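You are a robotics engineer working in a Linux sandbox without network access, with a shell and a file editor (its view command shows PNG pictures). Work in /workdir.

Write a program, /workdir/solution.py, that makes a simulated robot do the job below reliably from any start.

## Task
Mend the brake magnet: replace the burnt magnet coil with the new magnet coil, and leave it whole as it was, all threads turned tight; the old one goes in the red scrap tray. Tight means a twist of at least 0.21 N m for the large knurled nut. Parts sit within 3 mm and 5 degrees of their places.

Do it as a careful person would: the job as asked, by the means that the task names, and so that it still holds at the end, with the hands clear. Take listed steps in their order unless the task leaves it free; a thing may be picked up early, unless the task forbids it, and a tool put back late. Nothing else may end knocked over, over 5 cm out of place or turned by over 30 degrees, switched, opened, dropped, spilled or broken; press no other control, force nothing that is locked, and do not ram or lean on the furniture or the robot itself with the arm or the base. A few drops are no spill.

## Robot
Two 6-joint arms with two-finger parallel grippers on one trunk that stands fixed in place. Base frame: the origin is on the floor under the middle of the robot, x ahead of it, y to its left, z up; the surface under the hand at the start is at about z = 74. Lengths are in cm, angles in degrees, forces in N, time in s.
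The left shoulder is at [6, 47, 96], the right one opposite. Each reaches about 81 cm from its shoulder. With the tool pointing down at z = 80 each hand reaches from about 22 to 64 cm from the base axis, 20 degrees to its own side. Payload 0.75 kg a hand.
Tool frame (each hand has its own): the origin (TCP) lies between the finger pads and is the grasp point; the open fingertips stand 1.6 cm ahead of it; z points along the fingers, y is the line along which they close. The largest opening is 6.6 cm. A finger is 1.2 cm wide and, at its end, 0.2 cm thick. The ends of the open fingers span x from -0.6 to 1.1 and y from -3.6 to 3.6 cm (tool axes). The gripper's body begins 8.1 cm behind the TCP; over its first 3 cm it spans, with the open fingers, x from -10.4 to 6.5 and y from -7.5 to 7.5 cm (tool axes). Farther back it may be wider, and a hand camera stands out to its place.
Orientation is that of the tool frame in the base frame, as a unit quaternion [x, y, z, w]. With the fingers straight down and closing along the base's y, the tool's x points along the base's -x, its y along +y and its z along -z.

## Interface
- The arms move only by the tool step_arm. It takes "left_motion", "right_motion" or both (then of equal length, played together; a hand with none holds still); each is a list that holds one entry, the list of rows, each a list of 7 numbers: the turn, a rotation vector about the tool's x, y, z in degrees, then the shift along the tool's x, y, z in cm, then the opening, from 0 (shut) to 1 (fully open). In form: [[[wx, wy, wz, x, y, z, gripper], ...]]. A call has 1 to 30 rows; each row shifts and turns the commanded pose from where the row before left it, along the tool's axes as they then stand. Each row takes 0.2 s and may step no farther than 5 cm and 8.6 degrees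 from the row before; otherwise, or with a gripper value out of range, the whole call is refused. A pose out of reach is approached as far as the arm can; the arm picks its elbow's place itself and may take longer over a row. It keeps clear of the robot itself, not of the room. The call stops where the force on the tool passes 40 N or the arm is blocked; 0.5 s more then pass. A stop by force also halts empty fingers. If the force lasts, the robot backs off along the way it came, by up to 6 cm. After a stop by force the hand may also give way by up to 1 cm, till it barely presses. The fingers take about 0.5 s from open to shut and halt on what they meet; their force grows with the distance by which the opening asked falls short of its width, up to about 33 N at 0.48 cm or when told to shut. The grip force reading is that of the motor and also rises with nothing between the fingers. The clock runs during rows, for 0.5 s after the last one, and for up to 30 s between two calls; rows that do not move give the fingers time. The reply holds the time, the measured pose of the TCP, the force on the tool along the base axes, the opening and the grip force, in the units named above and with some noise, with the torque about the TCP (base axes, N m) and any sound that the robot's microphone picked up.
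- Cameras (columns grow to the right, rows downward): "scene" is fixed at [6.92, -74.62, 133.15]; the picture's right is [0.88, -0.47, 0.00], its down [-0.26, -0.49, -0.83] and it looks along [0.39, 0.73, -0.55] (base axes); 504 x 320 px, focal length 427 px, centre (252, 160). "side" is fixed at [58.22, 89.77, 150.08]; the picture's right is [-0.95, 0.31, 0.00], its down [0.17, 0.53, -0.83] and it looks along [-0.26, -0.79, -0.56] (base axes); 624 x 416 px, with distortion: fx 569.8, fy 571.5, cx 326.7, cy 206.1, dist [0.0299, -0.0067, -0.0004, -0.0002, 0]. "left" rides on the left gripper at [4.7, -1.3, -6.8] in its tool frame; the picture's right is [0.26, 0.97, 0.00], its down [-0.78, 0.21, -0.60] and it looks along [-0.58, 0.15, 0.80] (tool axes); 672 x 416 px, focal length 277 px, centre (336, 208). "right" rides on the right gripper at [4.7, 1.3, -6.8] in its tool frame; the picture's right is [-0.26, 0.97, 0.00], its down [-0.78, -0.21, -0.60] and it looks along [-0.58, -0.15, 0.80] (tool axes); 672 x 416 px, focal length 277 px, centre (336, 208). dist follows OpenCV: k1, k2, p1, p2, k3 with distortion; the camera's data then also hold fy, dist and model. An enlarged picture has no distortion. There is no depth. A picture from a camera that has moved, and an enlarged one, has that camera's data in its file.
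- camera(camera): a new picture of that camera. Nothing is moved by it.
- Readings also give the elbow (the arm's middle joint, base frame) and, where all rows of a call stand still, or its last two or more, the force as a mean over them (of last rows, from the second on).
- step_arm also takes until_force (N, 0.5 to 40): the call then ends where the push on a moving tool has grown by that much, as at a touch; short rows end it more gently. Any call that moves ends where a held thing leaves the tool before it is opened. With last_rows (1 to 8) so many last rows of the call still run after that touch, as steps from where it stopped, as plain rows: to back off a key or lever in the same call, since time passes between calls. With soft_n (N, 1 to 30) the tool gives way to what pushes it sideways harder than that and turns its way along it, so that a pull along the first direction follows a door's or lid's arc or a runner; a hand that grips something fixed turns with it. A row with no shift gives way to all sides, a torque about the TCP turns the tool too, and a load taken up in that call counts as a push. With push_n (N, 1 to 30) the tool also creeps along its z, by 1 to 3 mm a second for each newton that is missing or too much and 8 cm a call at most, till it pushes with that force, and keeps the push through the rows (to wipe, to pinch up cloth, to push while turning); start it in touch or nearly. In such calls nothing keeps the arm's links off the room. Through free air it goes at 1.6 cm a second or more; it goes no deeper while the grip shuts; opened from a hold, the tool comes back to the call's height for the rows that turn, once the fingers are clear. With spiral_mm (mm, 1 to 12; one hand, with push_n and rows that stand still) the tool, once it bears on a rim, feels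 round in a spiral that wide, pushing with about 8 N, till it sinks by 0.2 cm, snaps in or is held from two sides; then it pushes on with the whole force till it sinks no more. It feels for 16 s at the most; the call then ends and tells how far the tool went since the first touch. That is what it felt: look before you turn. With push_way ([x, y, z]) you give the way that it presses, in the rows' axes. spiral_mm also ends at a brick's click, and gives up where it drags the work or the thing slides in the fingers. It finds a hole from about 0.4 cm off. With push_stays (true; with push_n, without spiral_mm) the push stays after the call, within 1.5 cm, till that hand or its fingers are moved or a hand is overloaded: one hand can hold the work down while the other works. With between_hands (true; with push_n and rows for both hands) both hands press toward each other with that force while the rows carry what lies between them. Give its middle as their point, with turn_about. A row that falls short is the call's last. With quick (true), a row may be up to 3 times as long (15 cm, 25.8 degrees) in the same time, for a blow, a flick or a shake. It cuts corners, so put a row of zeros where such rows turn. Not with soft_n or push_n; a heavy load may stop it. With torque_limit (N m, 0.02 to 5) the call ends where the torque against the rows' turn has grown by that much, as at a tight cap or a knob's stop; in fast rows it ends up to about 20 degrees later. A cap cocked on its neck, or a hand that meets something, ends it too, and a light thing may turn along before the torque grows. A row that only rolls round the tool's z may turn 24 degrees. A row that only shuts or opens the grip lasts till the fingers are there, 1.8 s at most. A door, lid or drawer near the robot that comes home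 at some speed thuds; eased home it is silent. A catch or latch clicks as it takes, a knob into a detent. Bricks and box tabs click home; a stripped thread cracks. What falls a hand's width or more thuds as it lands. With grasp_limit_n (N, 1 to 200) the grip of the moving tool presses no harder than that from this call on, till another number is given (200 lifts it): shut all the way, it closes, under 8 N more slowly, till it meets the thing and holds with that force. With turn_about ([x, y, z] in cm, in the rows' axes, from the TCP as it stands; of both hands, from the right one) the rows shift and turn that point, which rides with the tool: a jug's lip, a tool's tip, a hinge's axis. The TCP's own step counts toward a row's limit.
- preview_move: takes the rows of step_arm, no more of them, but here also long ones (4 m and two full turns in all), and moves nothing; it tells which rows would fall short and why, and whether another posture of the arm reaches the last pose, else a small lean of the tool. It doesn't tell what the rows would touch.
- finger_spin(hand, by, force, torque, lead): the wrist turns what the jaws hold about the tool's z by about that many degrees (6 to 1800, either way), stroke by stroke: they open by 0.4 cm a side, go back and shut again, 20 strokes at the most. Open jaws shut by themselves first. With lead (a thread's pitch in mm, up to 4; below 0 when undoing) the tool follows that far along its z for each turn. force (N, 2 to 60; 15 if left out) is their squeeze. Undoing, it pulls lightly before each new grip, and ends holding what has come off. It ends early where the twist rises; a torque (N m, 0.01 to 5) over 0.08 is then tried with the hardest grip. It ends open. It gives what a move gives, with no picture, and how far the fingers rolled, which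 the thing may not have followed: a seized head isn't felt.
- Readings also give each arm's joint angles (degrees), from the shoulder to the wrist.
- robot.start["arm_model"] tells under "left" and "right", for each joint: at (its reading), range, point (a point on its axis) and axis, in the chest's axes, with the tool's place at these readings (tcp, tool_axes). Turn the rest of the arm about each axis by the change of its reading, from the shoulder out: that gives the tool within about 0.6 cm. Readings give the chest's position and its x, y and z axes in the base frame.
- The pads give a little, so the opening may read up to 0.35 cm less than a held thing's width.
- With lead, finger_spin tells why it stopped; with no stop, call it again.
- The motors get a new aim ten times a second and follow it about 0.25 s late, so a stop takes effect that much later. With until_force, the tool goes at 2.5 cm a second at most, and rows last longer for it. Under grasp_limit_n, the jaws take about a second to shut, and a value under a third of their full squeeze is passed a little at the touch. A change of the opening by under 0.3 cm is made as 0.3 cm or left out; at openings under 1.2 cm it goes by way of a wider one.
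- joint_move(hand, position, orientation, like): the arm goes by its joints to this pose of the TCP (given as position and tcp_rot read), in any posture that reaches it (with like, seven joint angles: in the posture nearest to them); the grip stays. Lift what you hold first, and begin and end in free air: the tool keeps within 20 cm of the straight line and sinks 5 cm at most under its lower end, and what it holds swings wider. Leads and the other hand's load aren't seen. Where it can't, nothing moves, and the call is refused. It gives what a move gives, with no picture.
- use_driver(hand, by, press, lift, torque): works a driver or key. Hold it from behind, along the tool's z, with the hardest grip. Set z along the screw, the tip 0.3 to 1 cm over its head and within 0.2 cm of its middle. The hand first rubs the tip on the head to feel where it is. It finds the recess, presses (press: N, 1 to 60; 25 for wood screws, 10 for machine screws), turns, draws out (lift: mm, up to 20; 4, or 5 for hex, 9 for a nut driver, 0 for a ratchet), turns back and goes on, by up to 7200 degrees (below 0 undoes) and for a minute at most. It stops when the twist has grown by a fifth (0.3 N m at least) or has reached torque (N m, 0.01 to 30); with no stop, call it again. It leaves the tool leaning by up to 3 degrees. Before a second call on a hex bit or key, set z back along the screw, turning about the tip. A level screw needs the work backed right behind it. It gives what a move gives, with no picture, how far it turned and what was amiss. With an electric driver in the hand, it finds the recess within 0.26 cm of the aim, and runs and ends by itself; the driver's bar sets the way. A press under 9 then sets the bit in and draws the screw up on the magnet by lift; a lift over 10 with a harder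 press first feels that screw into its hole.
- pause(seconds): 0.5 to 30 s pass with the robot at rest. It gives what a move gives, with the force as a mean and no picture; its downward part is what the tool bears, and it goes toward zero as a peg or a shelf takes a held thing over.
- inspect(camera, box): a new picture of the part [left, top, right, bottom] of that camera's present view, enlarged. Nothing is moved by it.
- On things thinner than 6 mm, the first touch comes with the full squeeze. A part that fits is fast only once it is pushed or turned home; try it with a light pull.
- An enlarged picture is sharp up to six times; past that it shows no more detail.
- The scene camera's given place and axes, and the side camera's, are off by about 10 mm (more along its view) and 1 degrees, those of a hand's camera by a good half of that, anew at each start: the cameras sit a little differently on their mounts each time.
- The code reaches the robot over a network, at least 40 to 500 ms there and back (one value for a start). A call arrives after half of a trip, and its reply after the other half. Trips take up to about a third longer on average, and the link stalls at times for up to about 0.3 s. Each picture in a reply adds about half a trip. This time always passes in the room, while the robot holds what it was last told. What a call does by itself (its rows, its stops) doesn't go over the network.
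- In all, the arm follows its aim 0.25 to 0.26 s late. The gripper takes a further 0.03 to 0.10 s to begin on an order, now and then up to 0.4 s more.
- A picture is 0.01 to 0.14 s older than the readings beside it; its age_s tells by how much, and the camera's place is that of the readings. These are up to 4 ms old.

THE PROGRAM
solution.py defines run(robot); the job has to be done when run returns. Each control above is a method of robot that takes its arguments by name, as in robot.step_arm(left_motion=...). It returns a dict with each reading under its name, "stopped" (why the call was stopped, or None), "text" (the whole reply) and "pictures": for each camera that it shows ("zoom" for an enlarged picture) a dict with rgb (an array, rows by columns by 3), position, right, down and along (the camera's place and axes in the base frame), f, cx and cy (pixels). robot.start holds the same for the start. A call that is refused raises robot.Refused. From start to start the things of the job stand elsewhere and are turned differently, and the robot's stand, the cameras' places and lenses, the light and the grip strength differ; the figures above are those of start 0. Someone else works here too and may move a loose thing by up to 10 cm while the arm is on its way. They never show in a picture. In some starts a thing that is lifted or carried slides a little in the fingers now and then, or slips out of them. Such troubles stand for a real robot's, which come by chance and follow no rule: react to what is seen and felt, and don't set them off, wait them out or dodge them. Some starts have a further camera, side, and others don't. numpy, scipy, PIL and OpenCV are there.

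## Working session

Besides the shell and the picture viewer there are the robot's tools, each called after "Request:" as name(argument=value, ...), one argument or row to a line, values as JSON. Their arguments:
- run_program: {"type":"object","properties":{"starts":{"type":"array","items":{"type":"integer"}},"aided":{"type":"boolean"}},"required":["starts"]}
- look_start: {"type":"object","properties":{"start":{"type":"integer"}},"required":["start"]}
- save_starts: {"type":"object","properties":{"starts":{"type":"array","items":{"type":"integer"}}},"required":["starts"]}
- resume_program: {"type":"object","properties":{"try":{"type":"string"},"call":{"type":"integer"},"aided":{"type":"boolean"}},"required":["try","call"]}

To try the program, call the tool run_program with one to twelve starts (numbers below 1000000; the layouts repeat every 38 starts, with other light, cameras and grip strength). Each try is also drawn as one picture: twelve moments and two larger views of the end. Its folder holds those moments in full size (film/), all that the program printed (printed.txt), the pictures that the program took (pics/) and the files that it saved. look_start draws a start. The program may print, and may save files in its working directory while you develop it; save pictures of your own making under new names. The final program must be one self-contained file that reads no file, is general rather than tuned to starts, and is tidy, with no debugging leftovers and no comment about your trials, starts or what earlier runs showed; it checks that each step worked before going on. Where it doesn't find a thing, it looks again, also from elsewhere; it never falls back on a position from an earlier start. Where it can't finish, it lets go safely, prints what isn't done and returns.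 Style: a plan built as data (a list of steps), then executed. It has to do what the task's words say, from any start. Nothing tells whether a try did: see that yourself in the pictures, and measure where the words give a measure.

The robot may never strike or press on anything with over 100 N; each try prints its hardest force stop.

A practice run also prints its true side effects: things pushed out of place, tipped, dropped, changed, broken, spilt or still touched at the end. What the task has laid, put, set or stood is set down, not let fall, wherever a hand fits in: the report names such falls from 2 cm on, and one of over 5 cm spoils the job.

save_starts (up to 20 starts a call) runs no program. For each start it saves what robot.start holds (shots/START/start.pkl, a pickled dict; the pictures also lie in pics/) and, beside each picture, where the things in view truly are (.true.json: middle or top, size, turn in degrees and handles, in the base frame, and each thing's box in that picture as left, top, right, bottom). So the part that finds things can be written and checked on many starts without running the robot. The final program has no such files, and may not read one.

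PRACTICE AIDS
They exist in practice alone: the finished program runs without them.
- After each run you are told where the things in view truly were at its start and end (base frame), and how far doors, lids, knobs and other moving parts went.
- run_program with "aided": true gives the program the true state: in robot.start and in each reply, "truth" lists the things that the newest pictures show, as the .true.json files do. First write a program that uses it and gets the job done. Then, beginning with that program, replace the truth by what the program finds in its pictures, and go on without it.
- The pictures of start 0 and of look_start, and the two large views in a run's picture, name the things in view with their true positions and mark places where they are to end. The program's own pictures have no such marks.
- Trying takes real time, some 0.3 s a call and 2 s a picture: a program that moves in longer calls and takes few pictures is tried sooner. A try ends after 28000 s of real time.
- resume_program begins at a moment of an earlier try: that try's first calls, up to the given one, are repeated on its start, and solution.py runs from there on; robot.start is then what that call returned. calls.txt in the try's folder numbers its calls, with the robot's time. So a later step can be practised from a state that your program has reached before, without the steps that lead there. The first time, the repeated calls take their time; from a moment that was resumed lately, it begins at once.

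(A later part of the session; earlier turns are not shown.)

```bash
cd /workdir && cat src/a_base.py src/d_arm.py
```

```text
"""Mend the brake magnet: nut off, yoke plate off, coils swapped, plate and nut back on.

The arm's readings are a few degrees off, so every grasp and every fit is steered by the hand
camera: edge models of the parts are fitted to its pictures, which also calibrates the arm.
Lengths are in cm and angles in radians unless a name or a call says degrees.
"""
from dataclasses import dataclass, replace

import cv2
import numpy as np
from numpy.linalg import inv, norm
from scipy import ndimage
from scipy.spatial.transform import Rotation

DEG = np.pi / 180
BENCH_Z = 74.0
FULL_OPENING = 6.6
TIP = 1.6  # the fingertips stand this far ahead of the TCP


class Trouble(Exception):
    """A step could not be done, or its check failed."""


# ---------------------------------------------------------------- geometry

def pose(position=(0, 0, 0), turn=(0, 0, 0)):
    """A 4 x 4 pose from a position and a rotation vector or matrix."""
    m = np.eye(4)
    turn = np.array(turn, float)
    m[:3, :3] = turn if turn.ndim == 2 else cv2.Rodrigues(turn)[0]
    m[:3, 3] = position
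    return m


def upright(x, y, z, yaw=0.0):
    return pose((x, y, z), (0, 0, yaw))


def spun(m, angle):
    return m @ pose(turn=(0, 0, angle))


def lifted(m, height):
    return pose((0, 0, height)) @ m


def axes_pose(position, columns):
    u, _, v = np.linalg.svd(np.array(columns, float).T)
    return pose(position, u @ v)


def moved(m, points):
    return np.asarray(points, float) @ m[:3, :3].T + m[:3, 3]


def turn_of(m):
    return Rotation.from_matrix(m[:3, :3]).as_rotvec()


def yaw_of(m):
    return np.arctan2(m[1, 0], m[0, 0])


def tilt_of(m):
    return np.arccos(np.clip(m[2, 2], -1, 1))


def wrap(angle):
    return (angle + np.pi) % (2 * np.pi) - np.pi


def heading(angle):
    return np.array([np.cos(angle), np.sin(angle)])


def tool_pose(position, yaw, lean=0.0):
    """Fingers down, closing across the heading yaw, and leaning out along it."""
    return upright(*position, yaw) @ pose(turn=(0, np.pi - lean, 0))


# ---------------------------------------------------------------- one arm with its camera

JOINTS = [0, 1, 3, 4, 5, 6]  # the third reading is not a joint of this arm
OFFSET_SPREAD = np.array([0.8, 0.7, 1.0, 2.5, 2.5, 2.5]) * DEG  # of true joint angles about the readings
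LEAST_ELBOW = 35 * DEG  # a straighter arm follows badly, and reads its friction as a great force
WRIST = (0, 0, -20)  # in the tool frame
EASY_REACH = 57.5  # from the shoulder to the wrist
STILL = (0,) * 6
TRAVEL_Z = BENCH_Z + 17  # with the TCP this high, whatever it holds passes over the magnet


class Lead:
    """A Kalman filter that learns how far the command must lead the soft joints.

    Its state is the drift of the command (turn, shift), each joint's sag and each joint's friction.
    """
    DRIFT = np.r_[[0.5 * DEG] * 3, [0.3] * 3]
    GIVE = 0.0022 * DEG  # of a joint, for each N cm of load

    def __init__(self):
        self.state = np.r_[[0] * 6, 0, -0.7, -0.1, 0, 0, 0, 0.15, 0.85, 0.33, 0.12, 0.18, 0.1] * DEG
        self.covariance = np.diag(np.r_[self.DRIFT, np.r_[0.1, 0.4, 0.3, 0.2, 0.2, 0.2, 0.1, 0.2, [0.1] * 4] * DEG] ** 2)

    def predict(self, chain, way, weight):
        """The lead at a posture that the joints reach going the given ways."""
        tool, axes, pivots = chain
        self.spread = inv(np.c_[axes, np.cross(axes, (40, 0, 90) - pivots)].T)
        self.terms, self.way = np.c_[self.spread, np.eye(6), np.diag(way)], way
        return self.terms @ self.state + self.GIVE * weight * np.cross(axes, tool[:3, 3] - pivots)[:, 2]

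    def correct(self, miss):
        """Learns from how far the joints fell short with the lead last predicted."""
        self.covariance += np.diag(np.r_[0.1 * self.DRIFT, [0.04 * DEG] * 6, [0] * 6] ** 2)
        noise = self.spread @ np.diag(0.3 * self.DRIFT) ** 2 @ self.spread.T
        noise += np.diag(np.where(self.way == 0, 10 * DEG, 0.14 * DEG) ** 2)
        gain = self.covariance @ self.terms.T @ inv(self.terms @ self.covariance @ self.terms.T + noise)
        self.state += gain @ np.clip(miss, -2.5 * DEG, 2.5 * DEG)
        self.covariance -= gain @ self.terms @ self.covariance

    def restart(self):
        self.state[:6] = 0
        self.covariance[:6, :6] += np.diag(self.DRIFT ** 2)


class Arm:
    def __init__(self, robot, name, both):
        self.robot, self.name, self.both = robot, name, both
        start, model = robot.start, robot.start["arm_model"][name]
        chest = axes_pose(start["chest position"], start["chest axes"])
        self.zero = np.array(model["at"])[JOINTS] * DEG
        self.pivots = moved(chest, np.array(model["point"])[JOINTS])
        axes = np.array(model["axis"])[JOINTS] @ chest[:3, :3].T
        self.axes = axes / norm(axes, axis=1, keepdims=True)
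        self.zero_tool = chest @ axes_pose(model["tcp"], model["tool_axes"])
        self.shoulder = self.pivots[1]
        self.side = np.sign(self.shoulder[1])
        self.offsets, self.offsets_covariance = np.zeros(6), np.diag(OFFSET_SPREAD ** 2)
        self.lead = Lead()
        self.grip = 1.0
        self.held, self.hold = None, None  # a part, and its pose in the tool frame
        self.bench_colour = None
        self.read(start)
        self.command = self.forward(self.joints)
        self.first_picture = Picture(start["pictures"][name])
        self.mount = self.find_mount(self.first_picture)  # the camera in the tool frame

    # ------------------------------------------------------------ kinematics

    def chain(self, joints):
        """The tool's pose, and the joints' axes and pivots."""
        m, axes, pivots = np.eye(4), [], []
        for axis, pivot, angle in zip(self.axes, self.pivots, joints - self.zero):
            axes.append(m[:3, :3] @ axis)
            pivots.append(moved(m, pivot))
            turn = cv2.Rodrigues(axis * angle)[0]
            m = m @ pose(pivot - turn @ pivot, turn)
        return m @ self.zero_tool, np.array(axes), np.array(pivots)

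    def forward(self, joints):
        return self.chain(joints)[0]

    def shortfall(self, goal, joints, lever, point=(0, 0, 0)):
        """The way left to a goal and its Jacobian, a turn counting as a shift at the end of a lever."""
        m, axes, pivots = self.chain(joints)
        return (np.r_[lever * turn_of(goal @ inv(m)), moved(goal, point) - moved(m, point)],
                np.c_[lever * axes, np.cross(axes, moved(m, point) - pivots)].T)

    def inverse(self, goal, joints):
        """The readings at which the tool is truly at the goal; beyond reach it leans out to it."""
        joints = joints.copy()
        for _ in range(60):
            error, jacobian = self.shortfall(goal, joints + self.offsets, 4, self.point)
            step = np.linalg.solve(jacobian.T @ jacobian + 0.05 * np.eye(6), jacobian.T @ error)
            if joints[2] <= LEAST_ELBOW and joints[2] + step[2] < LEAST_ELBOW:
                step = np.linalg.lstsq(jacobian * (1, 1, 0, 1, 1, 1), error, rcond=1e-4)[0]
            joints += step * min(1, 0.3 / (abs(step).max() + 1e-12))
            joints[2] = max(joints[2], LEAST_ELBOW)
            if abs(step).max() < 1e-5:
                break
        return joints

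    def bearing(self, tool):
        x, y, _ = moved(tool, WRIST) - self.shoulder
        return np.arctan2(y, x)

    def twist(self, tool):
        """How far the hand is rolled from facing away from the shoulder."""
        return wrap(self.bearing(tool) - np.arctan2(-tool[0, 1], tool[1, 1]))

    def stretch(self, tool):
        return norm(moved(tool, WRIST) - self.shoulder)

    def read(self, reply):
        """Takes the joint readings, which are rounded, and betters them by the tool's pose."""
        measured = pose(reply[self.name + "_position"], Rotation.from_quat(reply[self.name + "_tcp_rot"]).as_matrix())
        joints = np.array(reply[self.name + "_joint angles"])[JOINTS] * DEG
        error, jacobian = self.shortfall(measured, joints, 10)
        self.joints = joints + np.linalg.solve(jacobian.T @ jacobian + 10 * np.eye(6), jacobian.T @ error)
        self.opening = reply[self.name + "_gripper_width"]
        self.torque = -measured[:3, 2] @ reply[self.name + "_ft_torque"]  # against tightening

    @property
    def tool(self):
        """Where the tool truly is, as far as the pictures have told."""
        return self.forward(self.joints + self.offsets)

    @property
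    def point(self):
        """The point of the tool that is steered: the underside of what it holds, else between the pads."""
        return self.hold[:3, 3] if self.held else (0, 0, 1)

    def grips(self, part):
        return self.grip == 0 and abs(self.opening - part.width) < 0.6

    # ------------------------------------------------------------ motion

    def play(self, rows, **options):
        """Runs rows at the present grip; tells why they were stopped, if they were."""
        rows = [[*map(float, row), self.grip] for row in rows]
        for first in range(0, len(rows), 30):
            reply = self.robot.step_arm(**{self.name + "_motion": [rows[first:first + 30]]}, **options)
            self.read(reply)
            if reply["stopped"]:
                for arm in self.both:
                    arm.restart(reply)
                return reply["stopped"]
        if "out of reach" in reply["text"]:
            self.restart(reply)
        return None

    def restart(self, reply):
        """A stop makes the measured pose the commanded one."""
        self.read(reply)
        self.command = self.forward(self.joints)
        self.lead.restart()

    def go(self, *goals, pace=2.5, learn=True):
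        """Moves straight through true poses; learn tells that nothing is touched on the way."""
        rows, wanted = [], self.joints
        for goal in goals:
            before, wanted = wanted, self.inverse(goal, wanted)
            way = np.sign(wanted - before) * (abs(wanted - before) > 0.03 * DEG)
            ordered = wanted + self.lead.predict(self.chain(wanted), way, self.held.weight if self.held else 0)
            step, self.command = inv(self.command) @ self.forward(ordered), self.forward(ordered)
            turn, shift = turn_of(step), step[:3, 3]
            straightening = min(before[2], 60 * DEG) - wanted[2]
            count = int(max(norm(shift) / pace, norm(turn) / (8 * DEG), straightening / (4 * DEG))) + 1
            rows += [np.r_[turn / DEG, moved(pose(turn=-turn * k / count), shift)] / count for k in range(count)]
        if self.play(rows + [STILL]):
            raise Trouble(f"the {self.name} arm was stopped")
        if learn:
            self.lead.correct(wanted - self.joints)

    def settle(self, goal, within, tries=6):
        """Corrects until the tool is as near its goal as it can get; returns the miss."""
        best = self.forward(self.inverse(goal, self.joints) + self.offsets)
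        for _ in range(tries):
            miss = moved(self.tool, self.point) - moved(best, self.point)
            askew = norm(turn_of(best @ inv(self.tool))) > 0.5 * DEG + within / 10
            if norm(miss[:2]) < within and abs(miss[2]) < 0.1 + within and not askew:
                break
            self.go(goal)
        return moved(self.tool, self.point) - moved(goal, self.point)

    def travel(self, goal):
        """Up, across and down, turning the hand the way round that its wrist allows."""
        start = self.tool
        swing = self.bearing(goal) - self.twist(goal) - self.bearing(start) + self.twist(start)
        up, over = (lifted(m, max(0, TRAVEL_Z - m[2, 3])) for m in (start, goal))
        middle = pose((up[:3, 3] + over[:3, 3]) / 2, (pose(turn=(0, 0, swing / 2)) @ start)[:3, :3])
        self.go(*[up] * (start[2, 3] < TRAVEL_Z), middle, *[over] * (goal[2, 3] < TRAVEL_Z), goal, pace=3.5)

    def set_opening(self, width):
        self.grip = min(1.0, width / FULL_OPENING)
        self.play([STILL] * 2)

    def roll(self, angle, opening, pace=23 * DEG, **options):
        """Sets the opening and turns the tool about its own axis; a positive angle tightens."""
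        waits = 2 * (self.grip != opening / FULL_OPENING)
        self.grip, self.command = opening / FULL_OPENING, spun(self.command, angle)
        count = int(abs(angle) / pace) + 1
        return self.play([STILL] * waits + [(0, 0, angle / count / DEG, 0, 0, 0)] * count, **options)

    # ------------------------------------------------------------ sight

    def find_mount(self, picture):
        """Finds how the camera sits on the hand from the outlines of the fingers."""
        fingers = [(finger_edges(self.opening), np.eye(4))]
        spread = np.diag(np.r_[[0.45] * 3, [0.5 * DEG] * 3] ** 2)
        given = inv(self.tool) @ picture.camera
        fits = [Fit(picture, lambda x, ahead=ahead: inv(given @ pose(x[:3] + (0, 0, ahead), x[3:])),
                    spread, fingers).solve() for ahead in np.linspace(-2.4, 2.4, 9)]
        best = max(fits, key=lambda fit: fit.match)
        return inv(best.place(best.x))

    def look(self, around=None):
        """A picture from the hand; enlarged on the given points of the base frame, if any."""
        if around is None:
            data = self.robot.camera(camera=self.name)["pictures"][self.name]
        else:
            size = self.first_picture.size
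            pixels = self.first_picture.project(moved(inv(self.tool @ self.mount), around))
            low, high = np.clip([pixels.min(0) - 15, pixels.max(0) + 15], 0, size)
            half = np.clip(((high - low) / size).max(), 0.4, 1) * size / 2
            middle = np.clip((low + high) / 2, half, size - half)
            box = np.r_[middle - half, middle + half].round().astype(int).tolist()
            data = self.robot.inspect(camera=self.name, box=box)["pictures"]["zoom"]
        picture = Picture(data)
        for side in (-1, 1):
            picture.cover(moved(inv(self.mount), (FINGER_HULL + (0, self.opening / 2, 0)) * (1, side, 1)))
        return View(self, picture)
```

```bash
cd /workdir && cat src/f_job.py
```

```text
# ---------------------------------------------------------------- the job

BENCH = "bench"
LOOKOUTS = [(27, 34, 106, 0), (32, 9, 108, 3), (38, 22, 107, 8), (21, 10, 104, 0), (42, 2, 108, 0), (36, 40, 106, 5)]
LEANS = np.array([0, 7, 14, 22, 30]) * DEG  # a part drawn along the stud by a hand that leans much would bind
DETOUR = 12  # the effort that a stop on the bench is worth
STROKE = 310 * DEG
TIGHT = 0.36  # N m; well over what is asked, as the reading holds some friction


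class Job:
    def __init__(self, robot):
        self.arms = []
        self.arms += [Arm(robot, name, self.arms) for name in ("left", "right")]
        self.arms.sort(key=lambda arm: arm.side * arm.tool[1, 3])
        self.active = None
        self.at = {}  # poses of the things that stand on their own
        self.seated = [BURNT_COIL, PLATE, NUT]  # on the frame, from the bottom up
        self.bench = None

    # ------------------------------------------------------------ where things are

    def base_of(self, part):
        return FRAME if part in self.seated else part

    def stack(self, base):
        return [(base, 0.0)] + [(part, part.seat) for part in self.seated if base is FRAME]

    def pose_of(self, part):
        return lifted(self.at[FRAME], part.seat) if part in self.seated else self.at[part]

    def discs(self, *without):
        return np.reshape([(*moved(at, (x, 0, 0))[:2], radius, height) for part, at in self.at.items()
                           if part not in without for x, radius, height in part.discs], (-1, 4))

    def outline(self, part, at):
        """Points round a part, to enlarge a picture on."""
        return moved(at, [(x + a * min(radius, 6.5), b * min(radius, 6.5), z) for x, radius, height in part.discs
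                          for a, b in ((1, 0), (0, 1), (-1, 0), (0, -1)) for z in (0, height)])

    def lookout(self, arm, index):
        x, y, z, lean = LOOKOUTS[index]
        return tool_pose((x, y * arm.side, z), 0, lean * DEG)

    def use(self, arm):
        """Clears the other arm out of the way."""
        if self.active not in (None, arm):
            self.withdraw()
        self.active = arm

    def confirm(self, view, base, spread):
        """Tells whether the view shows a thing where it is expected, and refines its pose."""
        fit = view.fit_standing(self.stack(base), self.at[base], spread)
        if fit.merit > LIKELY:
            self.at[base] = view.adopt(fit)
        return fit.merit > LIKELY

    def spot(self, views, base):
        """Tells whether one of the views shows a thing anywhere, and takes its pose."""
        stack = self.stack(base)
        leads = [(score, view, place) for view in views for score, place in view.candidates(*stack[-1])]
        for _, view, place in sorted(leads, key=lambda lead: -lead[0])[:3]:
            fit = view.search(stack, place)
            if fit.merit > SURE:
                self.at[base] = view.adopt(fit)
                return True
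        return False

    def survey(self):
        """Looks over the bench with both hands, calibrating them on the things of the job."""
        views = []
        for index in (0, 1):
            for arm in self.arms:
                self.use(arm)
                arm.travel(self.lookout(arm, index))
                views.append(arm.look())
        for base in (FRAME, TRAY, NEW_COIL):
            if not self.spot(views, base):
                self.find(base)
            if base is FRAME:
                self.inspect_frame()
            for view in views[::-1]:
                self.confirm(view, base, (0.7, 3 * DEG))
        self.bench = Bench(views, self.discs())

    def inspect_frame(self):
        """Makes sure from close by how the frame is turned."""
        arm = min(self.arms, key=lambda arm: norm(arm.shoulder - self.at[FRAME][:3, 3]))
        yaw = arm.bearing(tool_pose(self.at[FRAME][:3, 3], 0))
        self.use(arm)
        arm.travel(tool_pose((*(self.at[FRAME][:2, 3] - 4 * heading(yaw)), BENCH_Z + 21), yaw))
        if not self.spot([arm.look()], FRAME):
            self.find(FRAME)

    def find(self, base):
        """Looks for a thing from one place after another."""
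        for index in range(len(LOOKOUTS)):
            for arm in sorted(self.arms, key=lambda arm: arm is not self.active):
                self.use(arm)
                arm.travel(self.lookout(arm, index))
                if self.spot([arm.look()], base):
                    return
        raise Trouble(f"the {base.name} is nowhere to be seen")

    def approach(self, arm, base, tool):
        """Goes over a thing and looks at it; tells whether it is still there, else finds it anew."""
        self.use(arm)
        arm.travel(lifted(tool, max(4, BENCH_Z + 15 - tool[2, 3])) @ pose((1.5, 0, 0)))
        view = arm.look()
        self.check_hold(view)
        if self.confirm(view, base, (0.8, 3 * DEG)):
            return True
        if not self.spot([view], base):
            self.find(base)
        return False

    def sight(self, arm, base):
        """A close look at a thing under the hand, and at what the hand holds."""
        around = self.outline(base, self.at[base])
        view = arm.look(np.vstack([around, self.outline(arm.held, arm.tool @ arm.hold)]) if arm.held else around)
        self.check_hold(view)
        if not self.confirm(view, base, (0.2, 1 * DEG)):
            raise Trouble(f"the {base.name} is not where it was")

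    def check_hold(self, view):
        """Measures how the held part sits in the fingers."""
        arm, part = view.arm, view.arm.held
        if not part:
            return
        self.check_grip(arm)
        touch = pose(part.touch[0])
        for slack in (1, 3):
            near = inv(arm.mount) @ arm.hold @ touch
            spread = np.array([0.2, 0.05, 0.2, 0.6 * DEG, 2.5 * DEG, 0.6 * DEG]) * slack
            fit = view.fit_loose(part, near @ inv(touch), spread)
            if fit.merit > LIKELY:
                arm.hold, view.hiding = arm.mount @ fit.pose, [(part.shapes, fit.pose)]
                return
        raise Trouble(f"the {part.name} sits badly in the fingers")

    def check_grip(self, arm):
        if not arm.grips(arm.held):
            raise Trouble(f"the {arm.held.name} is not in the fingers")

    # ------------------------------------------------------------ planning a move

    def holds(self, part, on_frame):
        """The ways to hold a part, as its poses in the tool frame."""
        point, pad = part.touch
        return [pose(pad) @ inv(tool_pose(point, flip, lean)) for flip in ([0] if part.round else [0, np.pi])
                for lean in LEANS[:(1 if part is NUT else 3) if on_frame else None]]

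    def efforts(self, arm, part, holds, at, place, turns):
        """For each hold, the least effort to have the part at a pose, and the turn that gives it."""
        rise = STUD_TOP + 0.4 - part.seat if place is FRAME else 3
        known = self.discs(part, place)

        def effort(tool):
            stretch, twist = max(arm.stretch(tool), arm.stretch(lifted(tool, rise))), abs(arm.twist(tool))
            cramped = 0 if place is FRAME or stretch > 65 else max(0, 4 - self.bench.room(tool, known))
            return (1.5 * max(0, stretch - EASY_REACH) ** 2 + ((np.pi - tilt_of(tool)) / (12 * DEG)) ** 1.5
                    + twist / (60 * DEG) + 100 * (twist > STROKE / 2) + 3 * cramped)

        table = np.array([[effort(spun(at, turn * DEG) @ inv(hold)) for turn in turns] for hold in holds])
        return table.min(1), np.array(turns)[table.argmin(1)] * DEG

    def goal_at(self, part, place):
        return lifted(self.at[place], part.seat if place is FRAME else TRAY_FLOOR)

    def plan(self, part, place):
        """The next leg of a part's way: (arm, hold, turn at its source, place, spot on the bench)."""
        source = FRAME if part in self.seated else BENCH
        holds = self.holds(part, FRAME in (source, place))
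        turns = part.play if source is FRAME or not part.round else ANY_TURN
        takes = {arm: self.efforts(arm, part, holds, self.pose_of(part), source, turns) for arm in self.arms}
        taker = giver = min(self.arms, key=lambda arm: takes[arm][0].min())
        if place is not BENCH:
            puts = {arm: self.put_efforts(arm, part, holds, place, None)[0] for arm in self.arms}
            giver = min(self.arms, key=lambda arm: puts[arm].min())
            arm = min(self.arms, key=lambda arm: (takes[arm][0] + puts[arm]).min())
            both = takes[arm][0] + puts[arm]
            if both.min() < min(takes[taker][0].min(), DETOUR if source is BENCH else np.inf) + puts[giver].min() + DETOUR:
                return arm, holds[both.argmin()], takes[arm][1][both.argmin()], place, None
        holds = self.holds(part, source is FRAME)
        spot = self.bench.free_spot(self.discs(part), {taker: taker.shoulder, giver: giver.shoulder}.values(),
                                    self.at[FRAME][:2, 3])
        efforts, turns = self.efforts(taker, part, holds, self.pose_of(part), source, turns)
        best = (efforts + self.put_efforts(taker, part, holds, BENCH, spot)[0]).argmin()
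        return taker, holds[best], turns[best], BENCH, spot

    def put_efforts(self, arm, part, holds, place, spot):
        return self.efforts(arm, part, holds, spot if place is BENCH else self.goal_at(part, place), place,
                            part.play if place is FRAME else ANY_TURN)

    # ------------------------------------------------------------ taking and putting

    def take(self, arm, part, hold, turn):
        """Grips a part and lifts it clear; tells False where it first had to be found elsewhere."""
        def grasp(height=0.0):
            return lifted(spun(self.pose_of(part), turn), height) @ inv(hold)

        base = self.base_of(part)
        if not self.approach(arm, base, grasp()):
            return False
        arm.grip = min(1.0, (part.width + 1.7) / FULL_OPENING)
        arm.go(grasp(3))
        self.sight(arm, base)
        arm.settle(grasp(3), 0.25)
        if base is FRAME and part is NUT:
            self.unscrew(arm)
        else:
            if norm(arm.settle(grasp(), 0.1)) > 0.45:
                raise Trouble(f"the fingers do not get round the {part.name}")
            arm.set_opening(0)
        arm.held, arm.hold = part, hold
        self.check_grip(arm)
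        start = arm.tool
        rise = max(1, BENCH_Z + STUD_TOP + 1.2 - (start @ hold)[2, 3]) if base is FRAME else 2
        if base is FRAME:
            self.seated.remove(part)
        self.at.pop(part, None)
        arm.go(*(lifted(start, height) for height in np.linspace(0.3, rise, 4)), pace=1, learn=False)
        arm.settle(lifted(start, rise), 0.5, tries=2)
        self.check_grip(arm)
        return True

    def put(self, arm, part, place, spot):
        """Brings the held part to its place, lets go and checks that it is there."""
        def goal(height=0.0):
            at = spot if place is BENCH else self.goal_at(part, place)
            return lifted(spun(at, turn), height) @ inv(arm.hold)

        for _ in range(3):
            turn = self.put_efforts(arm, part, [arm.hold], place, spot)[1][0]
            if place is BENCH or self.approach(arm, place, goal(STUD_TOP - part.seat if place is FRAME else 0)):
                break
        else:
            raise Trouble(f"the {place.name} does not stay in its place")
        if place is FRAME:
            self.mount(arm, part, turn)
        else:
            arm.travel(goal(3.5))
            self.check_hold(arm.look(self.outline(part, arm.tool @ arm.hold)))
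            arm.settle(goal(0.7), 0.3)
            if not self.lower(arm, goal(), 0.3, wriggle=()):
                raise Trouble(f"something lies under the {part.name}")
            self.at[part] = upright(*(arm.tool @ arm.hold)[:2, 3], (goal() @ arm.hold)[2, 3], yaw_of(arm.tool @ arm.hold))
        self.release(arm)
        if place is FRAME:
            self.check_seat(arm, part)
        else:
            self.sight(arm, part)

    def lower(self, arm, goal, within, wriggle=(0.12, 0.22, 0.32)):
        """Lowers the held part till it is as deep as the goal, feeling round where it catches."""
        def short():
            return (arm.tool @ arm.hold)[2, 3] - (goal @ arm.hold)[2, 3] > within

        arm.go(lifted(goal, -0.2), pace=0.6, learn=False)
        if short():
            arm.go(lifted(goal, -0.45), learn=False)
        for radius in wriggle:
            if short():
                at = lifted(goal, -0.4 - radius) @ arm.hold
                arm.go(*(pose((*radius * heading(angle), 0)) @ spun(at, 10 * DEG * radius * np.sin(1.5 * angle))
                         @ inv(arm.hold) for angle in np.arange(16) * np.pi / 4), lifted(goal, -0.3), learn=False)
        self.check_grip(arm)
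        return not short()

    def release(self, arm):
        if arm.held:
            arm.set_opening(arm.held.width + 1.7)
        arm.held = None
        arm.go(lifted(arm.tool, 2.5), lifted(arm.tool, 5.5), pace=1.5)

    def mount(self, arm, part, turn):
        """Lines the held part up over the stud and brings it home."""
        def goal(height):
            return lifted(spun(self.at[FRAME], turn), height) @ inv(arm.hold)

        arm.go(goal(STUD_TOP + 1.2))
        if part is NUT:
            twist = arm.twist(arm.tool)
            arm.roll(-STROKE / 2 - twist, 0)
            turn += STROKE / 2 + twist
        for _ in range(4):
            arm.settle(goal(STUD_TOP + 0.8), 0.2)
            self.sight(arm, FRAME)
            arm.settle(goal(STUD_TOP + 0.25), 0.05)
            if part is NUT:
                if self.screw_on(arm, goal(STUD_TOP)):
                    break
            elif all(self.lower(arm, goal(depth), 0.18) for depth in np.linspace(STUD_TOP - 0.35, part.seat, 3 if part is PLATE else 5)):
                break
            arm.go(lifted(arm.tool, 0.5), goal(STUD_TOP + 0.8), pace=1, learn=False)
        else:
            raise Trouble(f"the {part.name} does not go onto the stud")
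        self.seated.append(part)

    def check_seat(self, arm, part):
        view = arm.look(self.outline(FRAME, self.at[FRAME]))
        if not self.confirm(view, FRAME, (0.2, 1 * DEG)):
            raise Trouble(f"the {part.name} is not on the frame")
        fit = view.fit_loose(part, inv(view.camera()) @ self.pose_of(part), [0.08, 0.08, 0.4, 3 * DEG, 3 * DEG, 2 * DEG])
        if fit.merit < LIKELY or norm(fit.x[:3]) > 0.3 or norm(fit.x[3:]) > 5 * DEG:
            raise Trouble(f"the {part.name} does not sit right")

    # ------------------------------------------------------------ the thread

    def regrip(self, arm, height, twist):
        """Opens, rolls to a twist and centres on the nut, whose underside is at that height."""
        arm.roll(twist - arm.twist(arm.tool), NUT.width + 1.3)
        position = moved(self.at[FRAME], np.add(NUT.touch[0], (0, 0, height)))
        miss = arm.settle(tool_pose(position, yaw_of(arm.tool) + np.pi), 0.15)
        if norm(miss[:2]) > 0.4 or miss[2] > 0.7:
            raise Trouble("the fingers do not get round the nut")

    def comes_off(self, arm):
        """Pulls lightly on the nut, and farther where it seems to follow."""
        start = arm.tool
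        for pull, least in ((0.7, 0.35), (1.5, 0.95)):
            arm.go(lifted(start, pull), learn=False)
            if arm.tool[2, 3] - start[2, 3] < least:
                arm.go(start, learn=False)
                return False
        return True

    def unscrew(self, arm):
        height = NUT.seat
        for _ in range(16):
            self.regrip(arm, height, STROKE / 2)
            arm.roll(-STROKE, 0)
            if not arm.grips(NUT):
                raise Trouble("the nut is not in the fingers")
            height = min(height + PITCH * STROKE / (2 * np.pi), STUD_TOP)
            if height > STUD_TOP - 0.15 and self.comes_off(arm):
                return
        raise Trouble("the nut does not come off")

    def screw_on(self, arm, goal):
        """Starts the nut on its thread and turns it tight; tells False where the thread didn't take."""
        arm.go(lifted(goal, -0.35), pace=0.6, learn=False)
        arm.roll(STROKE, 0)
        if self.comes_off(arm):
            arm.roll(-STROKE, 0)
            return False
        height = STUD_TOP - 0.1
        for _ in range(16):
            height = max(height - PITCH * STROKE / (2 * np.pi), NUT.seat)
            self.regrip(arm, height - 0.05, -STROKE / 2)
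            if arm.roll(STROKE - 60 * DEG * (height < NUT.seat + 0.1), 0, torque_limit=0.16):
                break
        for _ in range(12):
            if arm.twist(arm.tool) > STROKE / 2:
                self.regrip(arm, NUT.seat, 0)
            arm.roll(5 * DEG, 0)
            arm.play([STILL] * 4)
            if arm.torque > TIGHT:
                return True
        raise Trouble("the nut does not get tight")

    # ------------------------------------------------------------ steps

    def move(self, part, place):
        troubled = False
        for _ in range(10):
            try:
                if troubled:
                    self.recover(part)
                troubled = False
                arm, hold, turn, stop, spot = self.plan(part, place)
                if self.take(arm, part, hold, turn):
                    self.put(arm, part, stop, spot)
                    if stop is place:
                        return
            except Trouble as trouble:
                print(f"Trying again, because {trouble}")
                troubled = True
        raise Trouble(f"the {part.name} did not get to its place")

    def recover(self, part):
        """Sets the part down if it is still in the fingers; else lets go and finds it anew."""
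        arm = self.active
        if arm.held and arm.grips(part):
            self.put(arm, part, BENCH, self.bench.free_spot(self.discs(), [arm.shoulder], arm.tool[:2, 3]))
            return
        self.release(arm)
        arm.travel(lifted(arm.tool, max(0, BENCH_Z + 24 - arm.tool[2, 3])))
        view = arm.look()
        if not self.spot([view], self.base_of(part)):
            self.find(self.base_of(part))

    def withdraw(self):
        rest = self.lookout(self.active, 0)
        if norm(self.active.tool[:3, 3] - rest[:3, 3]) > 4:
            self.active.travel(rest)


PLAN = [
    ("look over the bench", Job.survey),
    ("take off the nut", Job.move, NUT, BENCH),
    ("take off the yoke plate", Job.move, PLATE, BENCH),
    ("put the burnt coil in the scrap tray", Job.move, BURNT_COIL, TRAY),
    ("fit the new coil", Job.move, NEW_COIL, FRAME),
    ("refit the yoke plate", Job.move, PLATE, FRAME),
    ("screw the nut on tight", Job.move, NUT, FRAME),
    ("take the hands clear", Job.withdraw),
]


def run(robot):
    job = Job(robot)
    for index, (title, action, *arguments) in enumerate(PLAN):
        try:
            action(job, *arguments)
        except Trouble as trouble:
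            print(f"Stopped, because {trouble}. Not done: " + "; ".join(step[0] for step in PLAN[index:]))
            return
        print("Done:", title)
```

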